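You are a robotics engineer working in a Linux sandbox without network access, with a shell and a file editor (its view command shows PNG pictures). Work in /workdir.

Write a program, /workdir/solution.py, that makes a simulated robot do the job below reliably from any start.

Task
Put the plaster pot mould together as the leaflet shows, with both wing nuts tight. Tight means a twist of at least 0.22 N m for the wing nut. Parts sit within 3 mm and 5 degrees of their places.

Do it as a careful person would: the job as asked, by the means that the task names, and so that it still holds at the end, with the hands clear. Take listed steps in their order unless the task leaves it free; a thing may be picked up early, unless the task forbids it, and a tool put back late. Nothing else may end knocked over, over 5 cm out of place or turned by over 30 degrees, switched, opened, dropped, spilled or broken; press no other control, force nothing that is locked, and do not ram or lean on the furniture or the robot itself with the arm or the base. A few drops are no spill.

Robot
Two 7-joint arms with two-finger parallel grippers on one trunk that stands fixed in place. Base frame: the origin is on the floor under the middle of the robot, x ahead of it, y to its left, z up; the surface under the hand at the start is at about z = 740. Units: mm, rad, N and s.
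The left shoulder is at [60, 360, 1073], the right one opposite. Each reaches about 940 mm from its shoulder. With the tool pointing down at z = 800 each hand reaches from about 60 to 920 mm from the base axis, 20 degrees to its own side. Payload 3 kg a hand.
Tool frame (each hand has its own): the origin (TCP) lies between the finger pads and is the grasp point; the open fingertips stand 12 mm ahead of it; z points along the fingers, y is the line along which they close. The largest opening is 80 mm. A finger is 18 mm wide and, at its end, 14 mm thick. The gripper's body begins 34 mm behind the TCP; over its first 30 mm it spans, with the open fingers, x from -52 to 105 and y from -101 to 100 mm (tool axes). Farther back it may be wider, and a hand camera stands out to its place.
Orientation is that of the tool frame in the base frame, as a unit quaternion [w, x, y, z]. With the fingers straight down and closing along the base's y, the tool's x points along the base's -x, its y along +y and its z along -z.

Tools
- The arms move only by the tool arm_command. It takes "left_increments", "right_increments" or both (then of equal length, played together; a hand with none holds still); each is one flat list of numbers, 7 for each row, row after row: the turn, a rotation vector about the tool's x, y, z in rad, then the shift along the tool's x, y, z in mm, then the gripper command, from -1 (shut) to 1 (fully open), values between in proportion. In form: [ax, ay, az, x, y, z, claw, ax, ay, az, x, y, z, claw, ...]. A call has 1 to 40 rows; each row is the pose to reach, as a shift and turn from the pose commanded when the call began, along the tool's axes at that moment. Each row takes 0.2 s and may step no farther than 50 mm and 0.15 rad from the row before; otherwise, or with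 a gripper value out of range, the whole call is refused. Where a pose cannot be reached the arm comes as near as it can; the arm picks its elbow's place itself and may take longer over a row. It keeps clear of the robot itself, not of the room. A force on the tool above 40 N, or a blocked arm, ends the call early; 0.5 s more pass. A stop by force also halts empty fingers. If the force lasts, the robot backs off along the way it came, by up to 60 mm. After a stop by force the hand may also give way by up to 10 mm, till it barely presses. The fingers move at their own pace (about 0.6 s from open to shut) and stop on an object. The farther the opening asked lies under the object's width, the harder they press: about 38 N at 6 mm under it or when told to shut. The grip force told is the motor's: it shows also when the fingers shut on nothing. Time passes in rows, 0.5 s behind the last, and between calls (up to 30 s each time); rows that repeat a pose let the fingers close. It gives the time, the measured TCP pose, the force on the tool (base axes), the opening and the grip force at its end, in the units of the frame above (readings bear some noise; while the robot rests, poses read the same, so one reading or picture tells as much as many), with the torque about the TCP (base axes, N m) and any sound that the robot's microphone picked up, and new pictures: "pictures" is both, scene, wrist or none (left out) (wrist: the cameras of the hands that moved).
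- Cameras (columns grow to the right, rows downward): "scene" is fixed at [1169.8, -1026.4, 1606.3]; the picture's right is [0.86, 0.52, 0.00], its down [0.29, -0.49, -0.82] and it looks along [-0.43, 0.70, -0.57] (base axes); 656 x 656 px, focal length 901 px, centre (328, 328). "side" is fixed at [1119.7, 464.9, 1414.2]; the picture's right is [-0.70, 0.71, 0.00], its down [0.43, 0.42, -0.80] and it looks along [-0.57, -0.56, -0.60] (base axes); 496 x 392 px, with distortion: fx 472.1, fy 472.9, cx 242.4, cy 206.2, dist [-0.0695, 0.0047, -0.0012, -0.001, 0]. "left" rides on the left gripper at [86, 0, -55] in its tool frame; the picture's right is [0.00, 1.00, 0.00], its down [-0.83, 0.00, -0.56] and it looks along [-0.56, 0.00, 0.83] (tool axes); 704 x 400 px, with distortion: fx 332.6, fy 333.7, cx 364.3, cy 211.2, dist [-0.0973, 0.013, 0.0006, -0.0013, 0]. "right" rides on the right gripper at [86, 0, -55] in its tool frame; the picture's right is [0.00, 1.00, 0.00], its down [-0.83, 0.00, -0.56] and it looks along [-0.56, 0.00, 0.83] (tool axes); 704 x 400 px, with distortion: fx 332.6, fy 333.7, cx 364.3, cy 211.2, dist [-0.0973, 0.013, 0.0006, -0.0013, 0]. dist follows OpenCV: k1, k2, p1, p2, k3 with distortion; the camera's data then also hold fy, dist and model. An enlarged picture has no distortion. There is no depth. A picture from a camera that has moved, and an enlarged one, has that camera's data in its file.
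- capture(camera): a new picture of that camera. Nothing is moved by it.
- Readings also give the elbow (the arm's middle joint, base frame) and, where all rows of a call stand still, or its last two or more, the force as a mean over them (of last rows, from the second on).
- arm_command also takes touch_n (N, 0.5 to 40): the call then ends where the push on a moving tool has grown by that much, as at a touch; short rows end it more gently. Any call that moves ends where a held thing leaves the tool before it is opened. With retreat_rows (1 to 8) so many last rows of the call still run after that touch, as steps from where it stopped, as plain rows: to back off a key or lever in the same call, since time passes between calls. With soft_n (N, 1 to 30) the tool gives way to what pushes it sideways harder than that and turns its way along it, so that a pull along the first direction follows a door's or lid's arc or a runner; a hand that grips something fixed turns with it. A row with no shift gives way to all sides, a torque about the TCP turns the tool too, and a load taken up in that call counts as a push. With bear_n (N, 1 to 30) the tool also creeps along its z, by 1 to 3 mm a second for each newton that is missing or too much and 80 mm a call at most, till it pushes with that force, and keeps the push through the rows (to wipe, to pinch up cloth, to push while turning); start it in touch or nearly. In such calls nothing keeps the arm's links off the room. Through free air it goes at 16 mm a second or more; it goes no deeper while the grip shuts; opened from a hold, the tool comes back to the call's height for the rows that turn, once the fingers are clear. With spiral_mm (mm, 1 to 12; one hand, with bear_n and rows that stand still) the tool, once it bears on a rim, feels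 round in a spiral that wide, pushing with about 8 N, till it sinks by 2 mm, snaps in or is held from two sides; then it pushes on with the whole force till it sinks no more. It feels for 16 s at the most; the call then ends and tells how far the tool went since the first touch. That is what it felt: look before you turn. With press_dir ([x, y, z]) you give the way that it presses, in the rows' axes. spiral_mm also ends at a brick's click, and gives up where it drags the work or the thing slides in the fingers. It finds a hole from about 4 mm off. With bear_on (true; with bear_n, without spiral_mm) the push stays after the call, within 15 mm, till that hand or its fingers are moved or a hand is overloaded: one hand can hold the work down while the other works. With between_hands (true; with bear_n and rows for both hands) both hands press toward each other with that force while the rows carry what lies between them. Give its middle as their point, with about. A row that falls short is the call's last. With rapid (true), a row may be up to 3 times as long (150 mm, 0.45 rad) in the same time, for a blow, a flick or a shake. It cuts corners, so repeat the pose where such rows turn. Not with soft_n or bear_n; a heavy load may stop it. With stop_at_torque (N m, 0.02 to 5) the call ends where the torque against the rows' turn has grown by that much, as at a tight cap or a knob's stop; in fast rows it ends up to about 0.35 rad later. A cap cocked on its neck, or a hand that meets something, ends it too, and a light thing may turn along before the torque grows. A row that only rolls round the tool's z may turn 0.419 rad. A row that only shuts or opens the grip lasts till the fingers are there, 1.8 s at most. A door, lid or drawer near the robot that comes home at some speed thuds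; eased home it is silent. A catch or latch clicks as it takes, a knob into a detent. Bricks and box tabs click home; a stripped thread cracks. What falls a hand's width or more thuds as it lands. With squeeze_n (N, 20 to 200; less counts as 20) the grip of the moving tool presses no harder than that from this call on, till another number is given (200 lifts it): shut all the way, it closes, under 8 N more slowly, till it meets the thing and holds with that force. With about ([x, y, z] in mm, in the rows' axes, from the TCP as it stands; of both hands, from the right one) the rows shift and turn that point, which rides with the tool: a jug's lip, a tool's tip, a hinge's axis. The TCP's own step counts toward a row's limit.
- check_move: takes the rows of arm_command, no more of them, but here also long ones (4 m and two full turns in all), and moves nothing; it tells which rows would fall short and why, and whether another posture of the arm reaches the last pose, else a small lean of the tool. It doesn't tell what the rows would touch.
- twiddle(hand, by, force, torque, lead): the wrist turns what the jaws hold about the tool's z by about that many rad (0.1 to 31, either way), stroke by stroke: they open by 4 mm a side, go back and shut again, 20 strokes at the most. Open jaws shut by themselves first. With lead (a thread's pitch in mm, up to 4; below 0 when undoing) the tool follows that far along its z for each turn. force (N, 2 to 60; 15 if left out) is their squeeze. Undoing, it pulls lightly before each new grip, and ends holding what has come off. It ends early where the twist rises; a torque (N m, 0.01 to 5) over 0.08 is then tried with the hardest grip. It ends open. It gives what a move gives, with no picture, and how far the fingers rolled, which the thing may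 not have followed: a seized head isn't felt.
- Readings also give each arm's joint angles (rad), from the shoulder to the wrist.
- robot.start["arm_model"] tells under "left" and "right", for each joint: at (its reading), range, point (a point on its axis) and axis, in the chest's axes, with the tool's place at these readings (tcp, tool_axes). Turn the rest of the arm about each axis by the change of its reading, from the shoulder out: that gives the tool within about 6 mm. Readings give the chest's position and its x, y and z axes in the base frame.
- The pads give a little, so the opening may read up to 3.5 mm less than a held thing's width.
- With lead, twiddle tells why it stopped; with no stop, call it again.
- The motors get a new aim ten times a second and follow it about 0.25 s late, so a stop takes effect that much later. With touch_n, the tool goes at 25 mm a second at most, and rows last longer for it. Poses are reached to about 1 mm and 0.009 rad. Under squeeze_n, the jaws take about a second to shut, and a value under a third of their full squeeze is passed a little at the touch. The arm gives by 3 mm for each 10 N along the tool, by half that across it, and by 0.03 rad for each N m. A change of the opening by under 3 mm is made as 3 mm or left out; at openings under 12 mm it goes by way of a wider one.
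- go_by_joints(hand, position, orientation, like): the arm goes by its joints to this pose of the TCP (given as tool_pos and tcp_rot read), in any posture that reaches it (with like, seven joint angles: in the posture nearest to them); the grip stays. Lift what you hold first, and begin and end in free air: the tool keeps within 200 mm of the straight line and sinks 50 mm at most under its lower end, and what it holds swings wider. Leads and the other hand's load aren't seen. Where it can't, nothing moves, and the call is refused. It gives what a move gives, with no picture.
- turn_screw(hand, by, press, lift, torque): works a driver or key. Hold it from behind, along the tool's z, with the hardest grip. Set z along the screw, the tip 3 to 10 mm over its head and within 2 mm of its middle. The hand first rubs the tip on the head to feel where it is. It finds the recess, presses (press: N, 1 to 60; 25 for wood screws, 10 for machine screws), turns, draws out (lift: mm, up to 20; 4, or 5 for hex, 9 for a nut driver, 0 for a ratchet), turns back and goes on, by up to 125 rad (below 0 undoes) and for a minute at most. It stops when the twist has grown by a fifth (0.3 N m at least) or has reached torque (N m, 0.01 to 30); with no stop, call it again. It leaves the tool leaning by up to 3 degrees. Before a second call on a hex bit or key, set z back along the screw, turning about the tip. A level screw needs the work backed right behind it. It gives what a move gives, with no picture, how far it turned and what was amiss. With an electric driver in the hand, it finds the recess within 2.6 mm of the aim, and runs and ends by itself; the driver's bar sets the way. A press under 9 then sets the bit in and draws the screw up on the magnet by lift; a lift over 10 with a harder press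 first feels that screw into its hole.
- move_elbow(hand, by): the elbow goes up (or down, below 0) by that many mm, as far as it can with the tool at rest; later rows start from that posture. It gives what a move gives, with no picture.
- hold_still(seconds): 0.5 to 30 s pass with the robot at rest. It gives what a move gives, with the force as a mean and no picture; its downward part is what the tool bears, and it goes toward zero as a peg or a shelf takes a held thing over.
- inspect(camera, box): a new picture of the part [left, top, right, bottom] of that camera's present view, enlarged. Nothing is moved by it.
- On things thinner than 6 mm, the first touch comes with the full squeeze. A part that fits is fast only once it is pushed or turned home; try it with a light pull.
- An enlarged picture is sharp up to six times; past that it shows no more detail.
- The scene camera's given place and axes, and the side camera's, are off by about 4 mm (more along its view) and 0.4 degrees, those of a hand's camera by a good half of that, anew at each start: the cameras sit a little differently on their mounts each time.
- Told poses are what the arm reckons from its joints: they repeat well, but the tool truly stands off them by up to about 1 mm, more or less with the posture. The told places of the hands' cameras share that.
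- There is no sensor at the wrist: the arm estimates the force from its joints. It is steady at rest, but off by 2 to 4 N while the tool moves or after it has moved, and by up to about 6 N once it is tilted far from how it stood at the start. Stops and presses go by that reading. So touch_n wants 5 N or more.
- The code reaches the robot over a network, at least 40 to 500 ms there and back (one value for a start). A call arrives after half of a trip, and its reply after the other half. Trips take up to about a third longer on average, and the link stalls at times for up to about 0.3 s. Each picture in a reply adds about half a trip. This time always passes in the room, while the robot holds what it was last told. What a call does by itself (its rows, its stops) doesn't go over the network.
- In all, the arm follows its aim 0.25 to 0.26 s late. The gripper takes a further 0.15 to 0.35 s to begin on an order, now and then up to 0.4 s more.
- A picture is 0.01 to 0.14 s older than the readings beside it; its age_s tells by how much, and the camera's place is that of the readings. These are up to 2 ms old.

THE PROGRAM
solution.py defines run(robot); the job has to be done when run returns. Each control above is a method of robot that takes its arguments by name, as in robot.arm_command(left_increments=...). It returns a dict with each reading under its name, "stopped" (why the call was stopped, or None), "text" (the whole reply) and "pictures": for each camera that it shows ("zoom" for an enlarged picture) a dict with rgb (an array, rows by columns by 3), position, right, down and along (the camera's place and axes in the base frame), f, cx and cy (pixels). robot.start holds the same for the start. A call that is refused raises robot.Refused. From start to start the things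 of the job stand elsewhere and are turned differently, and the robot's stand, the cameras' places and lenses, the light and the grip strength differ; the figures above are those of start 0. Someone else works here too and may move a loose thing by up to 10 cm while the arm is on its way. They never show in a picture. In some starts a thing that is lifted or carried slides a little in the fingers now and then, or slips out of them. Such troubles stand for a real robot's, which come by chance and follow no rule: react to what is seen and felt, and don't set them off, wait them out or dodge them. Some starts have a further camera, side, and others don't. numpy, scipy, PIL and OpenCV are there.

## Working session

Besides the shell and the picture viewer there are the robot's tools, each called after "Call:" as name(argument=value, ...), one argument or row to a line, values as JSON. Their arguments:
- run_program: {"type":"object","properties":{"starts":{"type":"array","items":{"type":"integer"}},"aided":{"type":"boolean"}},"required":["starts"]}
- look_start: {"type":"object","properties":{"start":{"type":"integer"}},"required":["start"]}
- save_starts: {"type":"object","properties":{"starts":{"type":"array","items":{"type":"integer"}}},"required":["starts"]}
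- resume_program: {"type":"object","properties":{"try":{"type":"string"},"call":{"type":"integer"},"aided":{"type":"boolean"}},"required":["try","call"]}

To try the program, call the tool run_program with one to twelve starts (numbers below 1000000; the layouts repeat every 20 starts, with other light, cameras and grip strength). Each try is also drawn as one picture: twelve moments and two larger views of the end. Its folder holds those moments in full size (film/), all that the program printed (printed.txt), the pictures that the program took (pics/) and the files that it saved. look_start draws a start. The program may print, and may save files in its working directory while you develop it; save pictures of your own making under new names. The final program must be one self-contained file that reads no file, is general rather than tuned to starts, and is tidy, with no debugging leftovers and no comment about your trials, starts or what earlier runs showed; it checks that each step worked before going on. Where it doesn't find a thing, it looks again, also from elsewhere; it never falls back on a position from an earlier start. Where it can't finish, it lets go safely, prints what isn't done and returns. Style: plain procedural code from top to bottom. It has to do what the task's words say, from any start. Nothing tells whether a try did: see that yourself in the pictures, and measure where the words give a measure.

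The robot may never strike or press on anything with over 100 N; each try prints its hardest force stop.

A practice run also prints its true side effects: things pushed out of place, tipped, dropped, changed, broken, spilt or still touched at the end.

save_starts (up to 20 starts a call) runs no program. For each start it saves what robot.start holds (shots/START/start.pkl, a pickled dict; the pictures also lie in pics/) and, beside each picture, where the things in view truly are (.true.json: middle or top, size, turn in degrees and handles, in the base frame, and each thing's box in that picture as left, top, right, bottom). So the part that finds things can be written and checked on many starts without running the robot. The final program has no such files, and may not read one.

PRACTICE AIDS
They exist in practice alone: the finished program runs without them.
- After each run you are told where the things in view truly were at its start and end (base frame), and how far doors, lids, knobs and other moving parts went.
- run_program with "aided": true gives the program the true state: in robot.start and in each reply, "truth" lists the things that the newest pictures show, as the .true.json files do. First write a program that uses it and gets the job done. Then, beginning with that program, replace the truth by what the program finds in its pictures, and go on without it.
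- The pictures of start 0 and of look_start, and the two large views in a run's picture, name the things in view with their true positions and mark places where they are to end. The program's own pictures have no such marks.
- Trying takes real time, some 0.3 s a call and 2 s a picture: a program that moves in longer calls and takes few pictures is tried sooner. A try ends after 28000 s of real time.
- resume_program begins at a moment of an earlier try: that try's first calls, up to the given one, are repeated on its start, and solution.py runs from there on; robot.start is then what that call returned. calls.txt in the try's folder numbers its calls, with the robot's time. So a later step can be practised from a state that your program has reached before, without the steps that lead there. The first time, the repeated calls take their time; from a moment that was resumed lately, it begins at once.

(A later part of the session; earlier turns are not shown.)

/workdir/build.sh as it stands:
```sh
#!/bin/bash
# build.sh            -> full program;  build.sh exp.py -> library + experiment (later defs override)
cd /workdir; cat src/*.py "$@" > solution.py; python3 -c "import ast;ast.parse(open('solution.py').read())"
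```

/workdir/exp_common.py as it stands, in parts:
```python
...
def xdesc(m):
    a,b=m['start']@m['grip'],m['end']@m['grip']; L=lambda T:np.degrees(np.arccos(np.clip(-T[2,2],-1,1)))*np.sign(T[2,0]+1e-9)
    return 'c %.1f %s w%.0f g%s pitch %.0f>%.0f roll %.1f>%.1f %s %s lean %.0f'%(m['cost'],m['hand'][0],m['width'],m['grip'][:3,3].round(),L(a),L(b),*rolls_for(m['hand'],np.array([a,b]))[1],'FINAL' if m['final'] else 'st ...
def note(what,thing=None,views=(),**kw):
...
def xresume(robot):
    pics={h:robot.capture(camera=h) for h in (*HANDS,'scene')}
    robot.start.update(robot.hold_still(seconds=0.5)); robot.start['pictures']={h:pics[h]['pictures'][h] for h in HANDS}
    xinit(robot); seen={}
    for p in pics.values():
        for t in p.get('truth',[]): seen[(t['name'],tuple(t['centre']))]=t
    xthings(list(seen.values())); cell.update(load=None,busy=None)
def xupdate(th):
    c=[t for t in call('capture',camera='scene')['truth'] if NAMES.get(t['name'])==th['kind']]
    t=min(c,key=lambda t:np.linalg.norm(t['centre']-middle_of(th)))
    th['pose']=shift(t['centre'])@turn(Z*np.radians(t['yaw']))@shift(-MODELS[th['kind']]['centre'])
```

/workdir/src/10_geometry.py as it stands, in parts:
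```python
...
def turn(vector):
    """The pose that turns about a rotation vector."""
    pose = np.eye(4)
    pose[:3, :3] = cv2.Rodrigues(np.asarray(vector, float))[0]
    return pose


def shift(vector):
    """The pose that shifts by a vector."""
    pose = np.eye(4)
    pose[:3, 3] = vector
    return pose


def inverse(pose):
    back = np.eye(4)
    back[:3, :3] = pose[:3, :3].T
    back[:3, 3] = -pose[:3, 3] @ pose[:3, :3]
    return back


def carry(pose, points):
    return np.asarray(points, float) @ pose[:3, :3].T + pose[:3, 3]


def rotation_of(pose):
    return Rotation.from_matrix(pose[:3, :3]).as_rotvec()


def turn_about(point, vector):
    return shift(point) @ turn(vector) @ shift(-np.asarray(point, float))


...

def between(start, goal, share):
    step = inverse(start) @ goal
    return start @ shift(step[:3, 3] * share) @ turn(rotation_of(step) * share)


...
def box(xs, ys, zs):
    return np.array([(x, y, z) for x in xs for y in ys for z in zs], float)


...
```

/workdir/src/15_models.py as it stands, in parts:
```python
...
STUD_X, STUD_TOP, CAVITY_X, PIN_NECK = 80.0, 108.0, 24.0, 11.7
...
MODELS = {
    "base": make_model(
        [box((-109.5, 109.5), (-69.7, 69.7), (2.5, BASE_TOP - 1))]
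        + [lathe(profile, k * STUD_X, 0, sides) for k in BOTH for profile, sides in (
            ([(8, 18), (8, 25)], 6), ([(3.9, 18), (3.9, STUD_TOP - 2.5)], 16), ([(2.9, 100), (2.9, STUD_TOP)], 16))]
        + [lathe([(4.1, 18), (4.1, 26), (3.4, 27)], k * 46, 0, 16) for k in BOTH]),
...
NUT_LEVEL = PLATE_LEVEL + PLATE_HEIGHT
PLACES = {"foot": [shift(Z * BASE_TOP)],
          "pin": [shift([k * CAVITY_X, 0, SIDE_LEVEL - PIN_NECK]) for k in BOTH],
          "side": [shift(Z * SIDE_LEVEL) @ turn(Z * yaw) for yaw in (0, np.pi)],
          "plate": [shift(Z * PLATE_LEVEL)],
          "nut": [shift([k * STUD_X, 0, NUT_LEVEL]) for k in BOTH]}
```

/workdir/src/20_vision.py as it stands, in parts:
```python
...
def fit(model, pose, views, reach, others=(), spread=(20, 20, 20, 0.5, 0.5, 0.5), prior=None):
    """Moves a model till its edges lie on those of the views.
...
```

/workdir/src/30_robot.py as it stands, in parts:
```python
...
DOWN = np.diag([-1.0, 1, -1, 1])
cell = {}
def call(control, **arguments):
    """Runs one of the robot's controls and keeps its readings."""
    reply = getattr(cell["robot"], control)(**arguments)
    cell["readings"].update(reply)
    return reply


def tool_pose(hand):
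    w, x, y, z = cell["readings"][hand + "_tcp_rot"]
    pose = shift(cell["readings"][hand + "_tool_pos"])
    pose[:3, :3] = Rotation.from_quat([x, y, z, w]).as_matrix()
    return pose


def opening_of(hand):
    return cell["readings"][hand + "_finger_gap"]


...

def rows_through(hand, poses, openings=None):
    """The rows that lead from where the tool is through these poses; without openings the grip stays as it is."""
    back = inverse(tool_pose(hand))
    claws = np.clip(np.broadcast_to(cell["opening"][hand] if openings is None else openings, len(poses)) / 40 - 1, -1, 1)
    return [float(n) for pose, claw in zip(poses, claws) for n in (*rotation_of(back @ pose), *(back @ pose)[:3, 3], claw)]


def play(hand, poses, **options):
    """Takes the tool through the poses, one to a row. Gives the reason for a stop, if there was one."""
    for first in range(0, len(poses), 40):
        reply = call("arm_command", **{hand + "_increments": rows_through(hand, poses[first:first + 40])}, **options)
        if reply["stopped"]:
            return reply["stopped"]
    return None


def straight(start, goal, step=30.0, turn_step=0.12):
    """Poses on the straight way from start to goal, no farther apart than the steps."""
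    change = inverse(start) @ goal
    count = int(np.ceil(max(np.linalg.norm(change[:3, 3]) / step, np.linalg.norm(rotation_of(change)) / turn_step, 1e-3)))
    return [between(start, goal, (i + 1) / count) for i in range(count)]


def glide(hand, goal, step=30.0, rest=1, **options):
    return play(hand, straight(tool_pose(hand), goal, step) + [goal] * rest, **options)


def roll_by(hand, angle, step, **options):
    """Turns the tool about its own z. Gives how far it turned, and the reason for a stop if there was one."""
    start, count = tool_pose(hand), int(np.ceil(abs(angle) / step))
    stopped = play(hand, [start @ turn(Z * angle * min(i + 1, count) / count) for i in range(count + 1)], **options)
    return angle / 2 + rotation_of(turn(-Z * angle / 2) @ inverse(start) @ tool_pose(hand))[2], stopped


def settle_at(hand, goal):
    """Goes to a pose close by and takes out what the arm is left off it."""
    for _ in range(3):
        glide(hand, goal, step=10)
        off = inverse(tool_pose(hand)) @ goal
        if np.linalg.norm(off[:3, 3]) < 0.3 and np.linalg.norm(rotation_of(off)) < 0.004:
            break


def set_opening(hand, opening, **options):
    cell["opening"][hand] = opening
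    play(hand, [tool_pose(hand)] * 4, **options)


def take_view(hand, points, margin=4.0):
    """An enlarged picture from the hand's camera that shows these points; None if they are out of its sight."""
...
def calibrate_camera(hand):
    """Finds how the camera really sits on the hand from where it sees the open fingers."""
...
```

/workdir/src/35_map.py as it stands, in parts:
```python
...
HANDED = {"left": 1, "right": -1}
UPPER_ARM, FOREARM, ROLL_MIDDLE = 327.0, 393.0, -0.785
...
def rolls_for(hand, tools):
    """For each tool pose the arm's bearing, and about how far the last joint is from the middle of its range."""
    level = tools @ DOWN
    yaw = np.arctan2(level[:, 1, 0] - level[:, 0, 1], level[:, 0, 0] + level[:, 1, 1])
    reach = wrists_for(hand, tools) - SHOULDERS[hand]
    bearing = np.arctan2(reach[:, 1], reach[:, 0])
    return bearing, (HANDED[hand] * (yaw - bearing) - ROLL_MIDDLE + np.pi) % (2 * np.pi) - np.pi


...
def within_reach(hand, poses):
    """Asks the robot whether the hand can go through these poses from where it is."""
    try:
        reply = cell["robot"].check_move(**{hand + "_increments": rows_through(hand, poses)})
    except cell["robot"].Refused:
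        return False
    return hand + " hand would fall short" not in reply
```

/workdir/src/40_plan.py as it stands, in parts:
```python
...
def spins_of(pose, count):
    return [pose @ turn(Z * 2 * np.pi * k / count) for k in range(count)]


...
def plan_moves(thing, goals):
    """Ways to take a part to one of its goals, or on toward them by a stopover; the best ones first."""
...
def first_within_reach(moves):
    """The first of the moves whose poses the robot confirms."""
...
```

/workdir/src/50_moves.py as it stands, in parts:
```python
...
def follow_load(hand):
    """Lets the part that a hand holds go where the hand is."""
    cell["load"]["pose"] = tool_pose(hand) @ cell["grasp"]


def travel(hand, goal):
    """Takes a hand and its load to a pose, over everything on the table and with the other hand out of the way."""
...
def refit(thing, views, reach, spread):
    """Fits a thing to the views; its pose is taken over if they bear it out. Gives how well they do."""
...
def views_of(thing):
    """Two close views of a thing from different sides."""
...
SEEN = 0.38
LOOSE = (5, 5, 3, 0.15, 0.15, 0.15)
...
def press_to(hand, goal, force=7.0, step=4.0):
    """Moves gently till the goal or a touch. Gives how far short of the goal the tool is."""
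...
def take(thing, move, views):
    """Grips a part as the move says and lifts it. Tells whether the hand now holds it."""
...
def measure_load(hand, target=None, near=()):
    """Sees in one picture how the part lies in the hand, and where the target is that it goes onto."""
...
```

View /workdir/tmp/m.png

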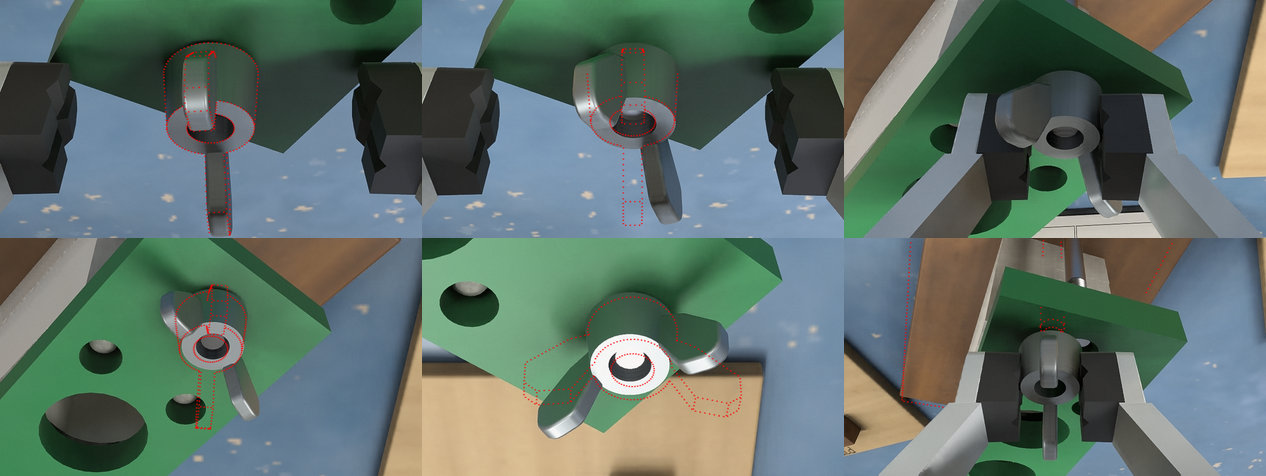

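```bash
cd /workdir; python3 - <<'E'
p='/workdir/src/30_robot.py'; s=open(p).read()
a=s.index('def play('); b=s.index('def straight')
s=s[:a]+'''def play(hand, poses, openings=None, **options):
    """Takes the tool through the poses, one to a row, with an opening for each or the grip left as it is.

    Gives the reason for a stop, if there was one.
    """
    openings = [cell["opening"][hand]] * len(poses) if openings is None else openings
    cell["opening"][hand] = openings[-1]
    for first in range(0, len(poses), 40):
        rows = rows_through(hand, poses[first:first + 40], openings[first:first + 40])
        stopped = call("arm_command", **{hand + "_increments": rows}, **options)["stopped"]
        if stopped:
            return stopped
    return None


'''+s[b:]
a=s.index('def rows_through('); b=s.index('def play(')
s=s[:a]+'''def rows_through(hand, poses, openings):
    """The rows that lead from where the tool is through these poses."""
    steps = [inverse(tool_pose(hand)) @ pose for pose in poses]
    return [float(n) for step, opening in zip(steps, openings)
            for n in (*rotation_of(step), *step[:3, 3], np.clip(opening / 40 - 1, -1, 1))]


'''+s[b:]
a=s.index('def roll_by('); b=s.index('def settle_at(')
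s=s[:a]+'''def rolled(start, angle, step=0.4):
    """Poses that turn the tool about its own z."""
    count = int(np.ceil(abs(angle) / step + 1e-6))
    return [start @ turn(Z * angle * (i + 1) / count) for i in range(count)]


'''+s[b:]
s=s.replace('''    cell["opening"][hand] = opening
    play(hand, [tool_pose(hand)] * 4, **options)''','''    play(hand, [tool_pose(hand)] * 2, [opening] * 2, **options)''')
open(p,'w').write(s)
p='/workdir/src/35_map.py'; s=open(p).read()
s=s.replace('rows_through(hand, poses)})','rows_through(hand, poses, [80] * len(poses))})')
s=s.replace('''    level = tools @ DOWN
    yaw = np.arctan2(level[:, 1, 0] - level[:, 0, 1], level[:, 0, 0] + level[:, 1, 1])
''','').replace('(yaw - bearing)','(yaw_of(tools @ DOWN) - bearing)')
open(p,'w').write(s)
p='/workdir/src/10_geometry.py'; s=open(p).read()
s=s.replace('''def between(''','''def yaw_of(poses):
    """How far poses are turned about the vertical, apart from their lean."""
    return np.arctan2(poses[..., 1, 0] - poses[..., 0, 1], poses[..., 0, 0] + poses[..., 1, 1])


def wrapped(angle, period=2 * np.pi):
    return (angle + period / 2) % period - period / 2


def between(''')
open(p,'w').write(s)
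p='/workdir/src/35_map.py'; s=open(p).read()
s=s.replace('(HANDED[hand] * (yaw_of(tools @ DOWN) - bearing) - ROLL_MIDDLE + np.pi) % (2 * np.pi) - np.pi','wrapped(HANDED[hand] * (yaw_of(tools @ DOWN) - bearing) - ROLL_MIDDLE)')
open(p,'w').write(s)
E
cat > src/60_nuts.py <<'E'


# ---------------------------------------------------------------- the wing nuts

PITCH, NUT_GRIP, WINGS_FREE = 1.25, 14.8, 56.0


def seat_of(nut):
    return (cell["base"]["pose"] @ nut["place"])[:3, 3]


def height_of(nut):
    return nut["pose"][2, 3] - seat_of(nut)[2]


def see_nut(hand, nut, lags=(0, 0.2, 0.4)):
    """Measures the height and the turn of a nut on its stud; it may lag behind where it is thought to be."""
    on_stud = shift(seat_of(nut) + Z * height_of(nut))
    view = take_view(hand, carry(on_stud, box((-22, 22), (-22, 22), (0, 22))))
    fits = [fit(MODELS["nut"], on_stud @ turn(Z * (yaw_of(nut["pose"]) + lag)), [view], 2,
                spread=(0.4, 0.4, 2, 0.01, 0.01, 0.15)) for lag in lags]
    pose, quality = max(fits, key=lambda result: result[1])
    if quality > SEEN:
        nut["pose"] = pose
    note("nut", nut, [view], q=quality, high=height_of(nut))
    return quality > SEEN


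def stroke_start(hand, nut):
    """The tool pose across the nut's boss from which the wrist has most room to turn it on."""
    place = shift(seat_of(nut) + Z * (max(height_of(nut), 0) + NUT_GRIP))
    tools = np.array([place @ turn(Z * (yaw_of(nut["pose"]) + k * np.pi)) @ DOWN for k in range(2)])
    return tools[np.abs(HANDED[hand] * rolls_for(hand, tools)[1] - 1.1).argmin()]


def room_to_turn(hand):
    return cell["readings"][hand + " joints allow a turn about the tool's z of"][0]


def regrip_way(hand, nut):
    """Poses and openings that let go of a nut, turn back round it and grip it for the next stroke."""
    here, start = tool_pose(hand), stroke_start(hand, nut)
    rolls = HANDED[hand] * rolls_for(hand, np.array([here, start]))[1]
    back = rolls[0] - rolls[1]
    way = [here, *straight(here, start @ turn(-Z * back)), *rolled(start @ turn(-Z * back), back), start]
    return way + [start] * 2, [WINGS_FREE] * len(way) + [0] * 2


def note_turn(hand, nut, start, angle):
    """Takes it that the nut has followed the hand since this pose, by at most the angle. Gives by how much."""
    turned = angle / 2 + wrapped(yaw_of(start @ DOWN) - yaw_of(tool_pose(hand) @ DOWN) - angle / 2)
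    nut["pose"] = shift(-Z * PITCH * turned / (2 * np.pi)) @ nut["pose"] @ turn(-Z * turned)
    return turned


def holds_boss(hand):
    return 13.5 < opening_of(hand) < 21


def run_down(hand, nut, leave):
    """Turns a nut down its stud in half turns till it is so high above its seat. Tells whether it got there."""
    stalls = 0
    while stalls < 3:
        before = height_of(nut)
        left = (before - leave) / PITCH * 2 * np.pi
        if left < 0.8:
            return True
        strokes = int(np.clip(left // np.pi, 1, 2 if before > 5.5 else 4))
        for _ in range(strokes):
            way, openings = regrip_way(hand, nut)
            start = way[-1]
            angle = min(left, np.pi, HANDED[hand] * rolls_for(hand, start[None])[1][0] + 2.5)
            if stalls:
                stopped = play(hand, way, openings) or play(hand, rolled(start, angle, 0.3), bear_n=5)
            else:
                stroke = rolled(start, angle)
                stopped = play(hand, way + stroke, openings + [0] * len(stroke))
            left -= note_turn(hand, nut, start, angle)
            note("stroke", hand=hand, left=left, s=stopped, room=room_to_turn(hand))
            if stopped or not holds_boss(hand):
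                return False
        expected = height_of(nut)
        if not see_nut(hand, nut):
            nut["pose"] = shift(Z * (before - expected)) @ nut["pose"]
            if not see_nut(hand, nut):
                return False
        stalls = stalls + 1 if height_of(nut) - expected > max(0.5, 0.6 * (before - expected)) else 0
    return False


def start_nut(hand, nut):
    """Sets the held nut on its stud and gives it the first half turn."""
    base = cell["base"]
    spins = np.array(spins_of(shift(seat_of(nut) + Z * (STUD_TOP - NUT_LEVEL)), 24))
    spin = spins[np.abs(HANDED[hand] * rolls_for(hand, spins @ inverse(cell["grasp"]))[1] - 1.4).argmin()]
    relative = inverse(base["pose"]) @ spin
    travel(hand, shift(Z * 8) @ spin @ inverse(cell["grasp"]))
    measure_load(hand, base, [carry(spin, box((-15, 15), (-15, 15), (-8,)))])
    goal = base["pose"] @ relative @ inverse(cell["grasp"])
    settle_at(hand, shift(Z * 3) @ goal)
    press_to(hand, shift(-Z * 5) @ goal, 5, 2)
    follow_load(hand)
    note("touch", nut, hand=hand, high=height_of(nut))
    here = tool_pose(hand)
    play(hand, [turn_about(seat_of(nut), -Z * np.pi * (i + 1) / 22) @ here for i in range(22)], bear_n=4)
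    follow_load(hand)
    cell["load"] = None
    return holds_boss(hand) and see_nut(hand, nut)


def leave_nut(hand):
    here = tool_pose(hand)
    play(hand, [here, here, *straight(here, shift(Z * 30) @ here, 15)], [WINGS_FREE] * (3 + 1))


def reach_nut(hand, nut):
    """Brings the open fingers down round a nut on its stud."""
    cell["opening"][hand] = WINGS_FREE
    if not travel(hand, shift(Z * 28) @ stroke_start(hand, nut)) or not see_nut(hand, nut, (-0.3, 0, 0.3)):
        return False
    return not glide(hand, stroke_start(hand, nut), step=8)
E
cat > exp3.py <<'E'
def steps(h,th,limit):
    for stroke in range(4):
        way,op=regrip_way(h,th); play(h,way,op); start=way[-1]; out=[]; hit=False
        for i in range(15):
            if room_to_turn(h)<.4: break
            r=call('arm_command',**{h+'_increments':[0,0,.07,0,0,0,-1,0,0,.14,0,0,0,-1,0,0,.2,0,0,0,-1]},stop_at_torque=limit); out.append('%.2f%s/%.1f'%(r[h+'_wrist_torque'][2],'S' if r['stopped'] else '',opening_of(h)))
            if r['stopped'] or r[h+'_wrist_torque'][2]>limit: hit=True; break
        a=note_turn(h,th,start,3); print('  steps %.2f'%a,*out,[(k,r[k]) for k in r if 'joint' not in k and not k.startswith(('left','right','chest')) and k not in('text','truth','pictures','t')])
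        see_nut(h,th,(0,.2,.4,.6))
        if hit: break
def run(robot):
    xresume(robot); h='right'; cell['busy']=h
    if np.linalg.norm(tool_pose(h)[:3,3]-[600,0,980])>200: print('diverged'); return
    travel(h,shift([620,HANDED[h]*330,1050])@DOWN@turn(Y*.44)); print('cal %.2f'%calibrate_camera(h),opening_of(h),cell['mount'][h][:3,3])
    base=cell['base']=[t for t in cell['things'] if t['kind']=='base'][0]; plate=[t for t in cell['things'] if t['kind']=='plate'][0]
    v=views_of(base); note('base',base,v,q=refit(base,v,3,(5,5,3,.005,.005,.05)))
    nuts=[t for t in cell['things'] if t['kind']=='nut']
    for th,place in zip(nuts,PLACES['nut']):
        for attempt in range(3):
            xupdate(th); v=views_of(th); note('seen',th,v,q=refit(th,v,4,LOOSE))
            m=first_within_reach([m for m in plan_moves(th,spins_of(shift(Z*8)@base['pose']@place,24)) if m['hand']==h]); print(xdesc(m))
            if take(th,m,v): break
        else: print('take failed'); return
        th['place']=place
        if not start_nut(h,th) or not run_down(h,th,0.5): print('failed'); leave_nut(h); return
        if th is nuts[0]: leave_nut(h)
    steps(h,nuts[1],.5); leave_nut(h)
    for th in (nuts[0],nuts[1],nuts[0]):
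        if not reach_nut(h,th): print('lost'); return
        steps(h,th,.6); leave_nut(h)
    v=views_of(base); note('base',base,v,q=refit(base,v,3,(5,5,3,.005,.005,.05))); note('plate',plate,v,q=refit(plate,v,2,(5,5,3,.05,.05,.05)))
E
./build.sh exp_common.py exp3.py
```

```text
(no output)
```

Call:
resume_program(
  try="008_start5",
  call=188,
  aided=true,
)

```text
start 5: the program ran to its end; ended at 385 s after 41 calls; force stops 0; side effects: none; picture: runs/014_start5/film.png
truly, at the start (base frame, mm): mould base middle [650.0, 60.0, 794.0], turned -37.0 degrees; plaster foot piece middle [655.0, 300.0, 763.0], turned -90.0 degrees; drain pin middle [541.0, 337.0, 764.0], turned -172.0 degrees; plaster side piece middle [757.0, 290.0, 775.0], turned -100.0 degrees; drain pin middle [608.0, 390.0, 764.0], turned 58.0 degrees; plaster side piece middle [552.0, -301.0, 775.0], turned -117.0 degrees; pouring plate middle [734.0, -203.0, 767.0], turned -91.0 degrees; wing nut middle [653.0, -188.0, 760.0], turned -105.0 degrees; wing nut middle [708.0, -345.0, 751.0], turned 145.0 degrees; ware board middle [660.0, 300.0, 752.0], turned -90.0 degrees; ware board middle [659.0, -201.0, 750.0], turned -91.0 degrees
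truly, at the end (base frame, mm): mould base middle [650.0, 60.0, 794.0], turned -37.0 degrees; plaster foot piece middle [650.0, 60.0, 774.0], turned 143.0 degrees; plaster side piece middle [659.0, 72.0, 808.0], turned -37.0 degrees; plaster side piece middle [641.0, 49.0, 808.0], turned 143.0 degrees; pouring plate middle [650.0, 61.0, 834.0], turned 143.0 degrees; wing nut middle [427.0, -178.0, 751.0], turned -99.0 degrees; wing nut middle [708.0, -345.0, 751.0], turned 145.0 degrees; ware board middle [660.0, 300.0, 752.0], turned -90.0 degrees; ware board middle [659.0, -201.0, 750.0], turned -91.0 degrees; leaflet middle [928.0, 2.0, 873.0], turned -88.0 degrees
cal 0.85 77.7 [ 86.06   0.49 -56.55]
1 base base [650.11  59.38 739.76] yaw -37.5 lean 0.2 q 0.78
2 seen nut [ 653.68 -189.38  748.07] yaw -105.1 lean 0.4 q 0.48
c 2.2 r w19 g[ 0.  0. 17.] pitch -0>-0 roll -0.2>-0.7 FINAL [587. 108. 848.] lean 0
3 seen nut [ 575.27 -241.43  747.92] yaw -110.6 lean 0.4 q 0.54
c 2.1 r w19 g[ 0.  0. 17.] pitch 0>-0 roll -0.2>-0.7 FINAL [587. 108. 848.] lean 0
4 hover nut [ 575.07 -241.49  748.39] yaw -111.2 lean 0.3
5 gripped p [ 574.8 -241.5  764.9] F [0.9 0.3 0.6] Tz 0.03 gap 16.6 short 0.36 width 19.0
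6 load nut [ 576.28 -191.99  864.39] yaw -97.2 lean 0.4 q 0.11
7 target base [650.01  58.75 739.72] yaw -37.3 lean 0.2 q 0.64
8 touch nut [587.23 107.33 843.99] yaw -14.8 lean 0.3 p [587.3 107.2 860.5] F [ 0.4 -0.3 -0.3] Tz -0.07 gap 0.0 high 4.1
failed
```

```bash
cd /workdir; cut -c1-190 runs/014_start5/printed.txt | head -52
```

```text
cal 0.85 77.7 [ 86.06   0.49 -56.55]
1 base base [650.11  59.38 739.76] yaw -37.5 lean 0.2 q 0.78
2 seen nut [ 653.68 -189.38  748.07] yaw -105.1 lean 0.4 q 0.48
c 2.2 r w19 g[ 0.  0. 17.] pitch -0>-0 roll -0.2>-0.7 FINAL [587. 108. 848.] lean 0
3 seen nut [ 575.27 -241.43  747.92] yaw -110.6 lean 0.4 q 0.54
c 2.1 r w19 g[ 0.  0. 17.] pitch 0>-0 roll -0.2>-0.7 FINAL [587. 108. 848.] lean 0
4 hover nut [ 575.07 -241.49  748.39] yaw -111.2 lean 0.3
5 gripped p [ 574.8 -241.5  764.9] F [0.9 0.3 0.6] Tz 0.03 gap 16.6 short 0.36 width 19.0
6 load nut [ 576.28 -191.99  864.39] yaw -97.2 lean 0.4 q 0.11
7 target base [650.01  58.75 739.72] yaw -37.3 lean 0.2 q 0.64
8 touch nut [587.23 107.33 843.99] yaw -14.8 lean 0.3 p [587.3 107.2 860.5] F [ 0.4 -0.3 -0.3] Tz -0.07 gap 0.0 high 4.1
failed
```

```bash
cd /workdir && ls -la . src && wc -l src/*.py *.py && cat build.sh
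```

```text
.:
total 176
drwxr-xr-x  9 agent agent  4096 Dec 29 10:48 .
drwxr-xr-x 22 root  root   4096 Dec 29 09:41 ..
drwxr-xr-x  2 agent agent  4096 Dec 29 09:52 __pycache__
-rwxr-xr-x  1 agent agent   222 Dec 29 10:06 build.sh
-rw-r--r--  1 agent agent  2756 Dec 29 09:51 devlib.py
-rw-r--r--  1 agent agent  4415 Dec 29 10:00 dimfit.py
-rw-r--r--  1 agent agent  2385 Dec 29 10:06 exp1.py
-rw-r--r--  1 agent agent  2305 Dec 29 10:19 exp2.py
-rw-r--r--  1 agent agent  2165 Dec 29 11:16 exp3.py
-rw-r--r--  1 agent agent  1741 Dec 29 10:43 exp4.py
-rw-r--r--  1 agent agent  4616 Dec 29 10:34 exp_common.py
-rw-r--r--  1 agent agent  1366 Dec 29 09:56 gridview.py
-rw-r--r--  1 agent agent   705 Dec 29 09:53 montage.py
-rw-r--r--  1 agent agent   672 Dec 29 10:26 offl.py
-rw-r--r--  1 agent agent  2700 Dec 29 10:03 padfit.py
drwxr-xr-x  2 agent agent  4096 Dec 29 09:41 pics
drwxr-xr-x 24 agent agent  4096 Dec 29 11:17 runs
drwxr-xr-x 22 agent agent  4096 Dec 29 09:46 shots
-rw-r--r--  1 agent agent 59322 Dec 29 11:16 solution.py
drwxr-xr-x  2 agent agent  4096 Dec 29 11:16 src
drwxr-xr-x  3 agent agent  4096 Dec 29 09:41 start0
-rw-r--r--  1 agent agent   343 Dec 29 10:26 t_b2.py
-rw-r--r--  1 agent agent  1086 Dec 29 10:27 t_base.py
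-rw-r--r--  1 agent agent   765 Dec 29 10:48 t_c.py
-rw-r--r--  1 agent agent   933 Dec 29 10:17 t_plan.py
drwxr-xr-x  2 agent agent  4096 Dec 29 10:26 tmp

src:
total 76
drwxr-xr-x 2 agent agent 4096 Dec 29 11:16 .
drwxr-xr-x 9 agent agent 4096 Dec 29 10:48 ..
-rw-r--r-- 1 agent agent 8314 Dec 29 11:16 10_geometry.py
-rw-r--r-- 1 agent agent 4389 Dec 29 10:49 15_models.py
-rw-r--r-- 1 agent agent 6508 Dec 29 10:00 20_vision.py
-rw-r--r-- 1 agent agent 5334 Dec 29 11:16 30_robot.py
-rw-r--r-- 1 agent agent 7859 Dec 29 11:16 35_map.py
-rw-r--r-- 1 agent agent 7954 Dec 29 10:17 40_plan.py
-rw-r--r-- 1 agent agent 7036 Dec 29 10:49 50_moves.py
-rw-r--r-- 1 agent agent 5147 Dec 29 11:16 60_nuts.py
   201 src/10_geometry.py
    78 src/15_models.py
   126 src/20_vision.py
   131 src/30_robot.py
   153 src/35_map.py
   151 src/40_plan.py
   166 src/50_moves.py
   121 src/60_nuts.py
    49 devlib.py
    57 dimfit.py
    31 exp1.py
    32 exp2.py
    31 exp3.py
    24 exp4.py
    67 exp_common.py
    19 gridview.py
    12 montage.py
    12 offl.py
    45 padfit.py
  1225 solution.py
     5 t_b2.py
    15 t_base.py
    12 t_c.py
    14 t_plan.py
  2777 total
#!/bin/bash
# build.sh            -> full program;  build.sh exp.py -> library + experiment (later defs override)
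cd /workdir; cat src/*.py "$@" > solution.py; python3 -c "import ast;ast.parse(open('solution.py').read())"
```

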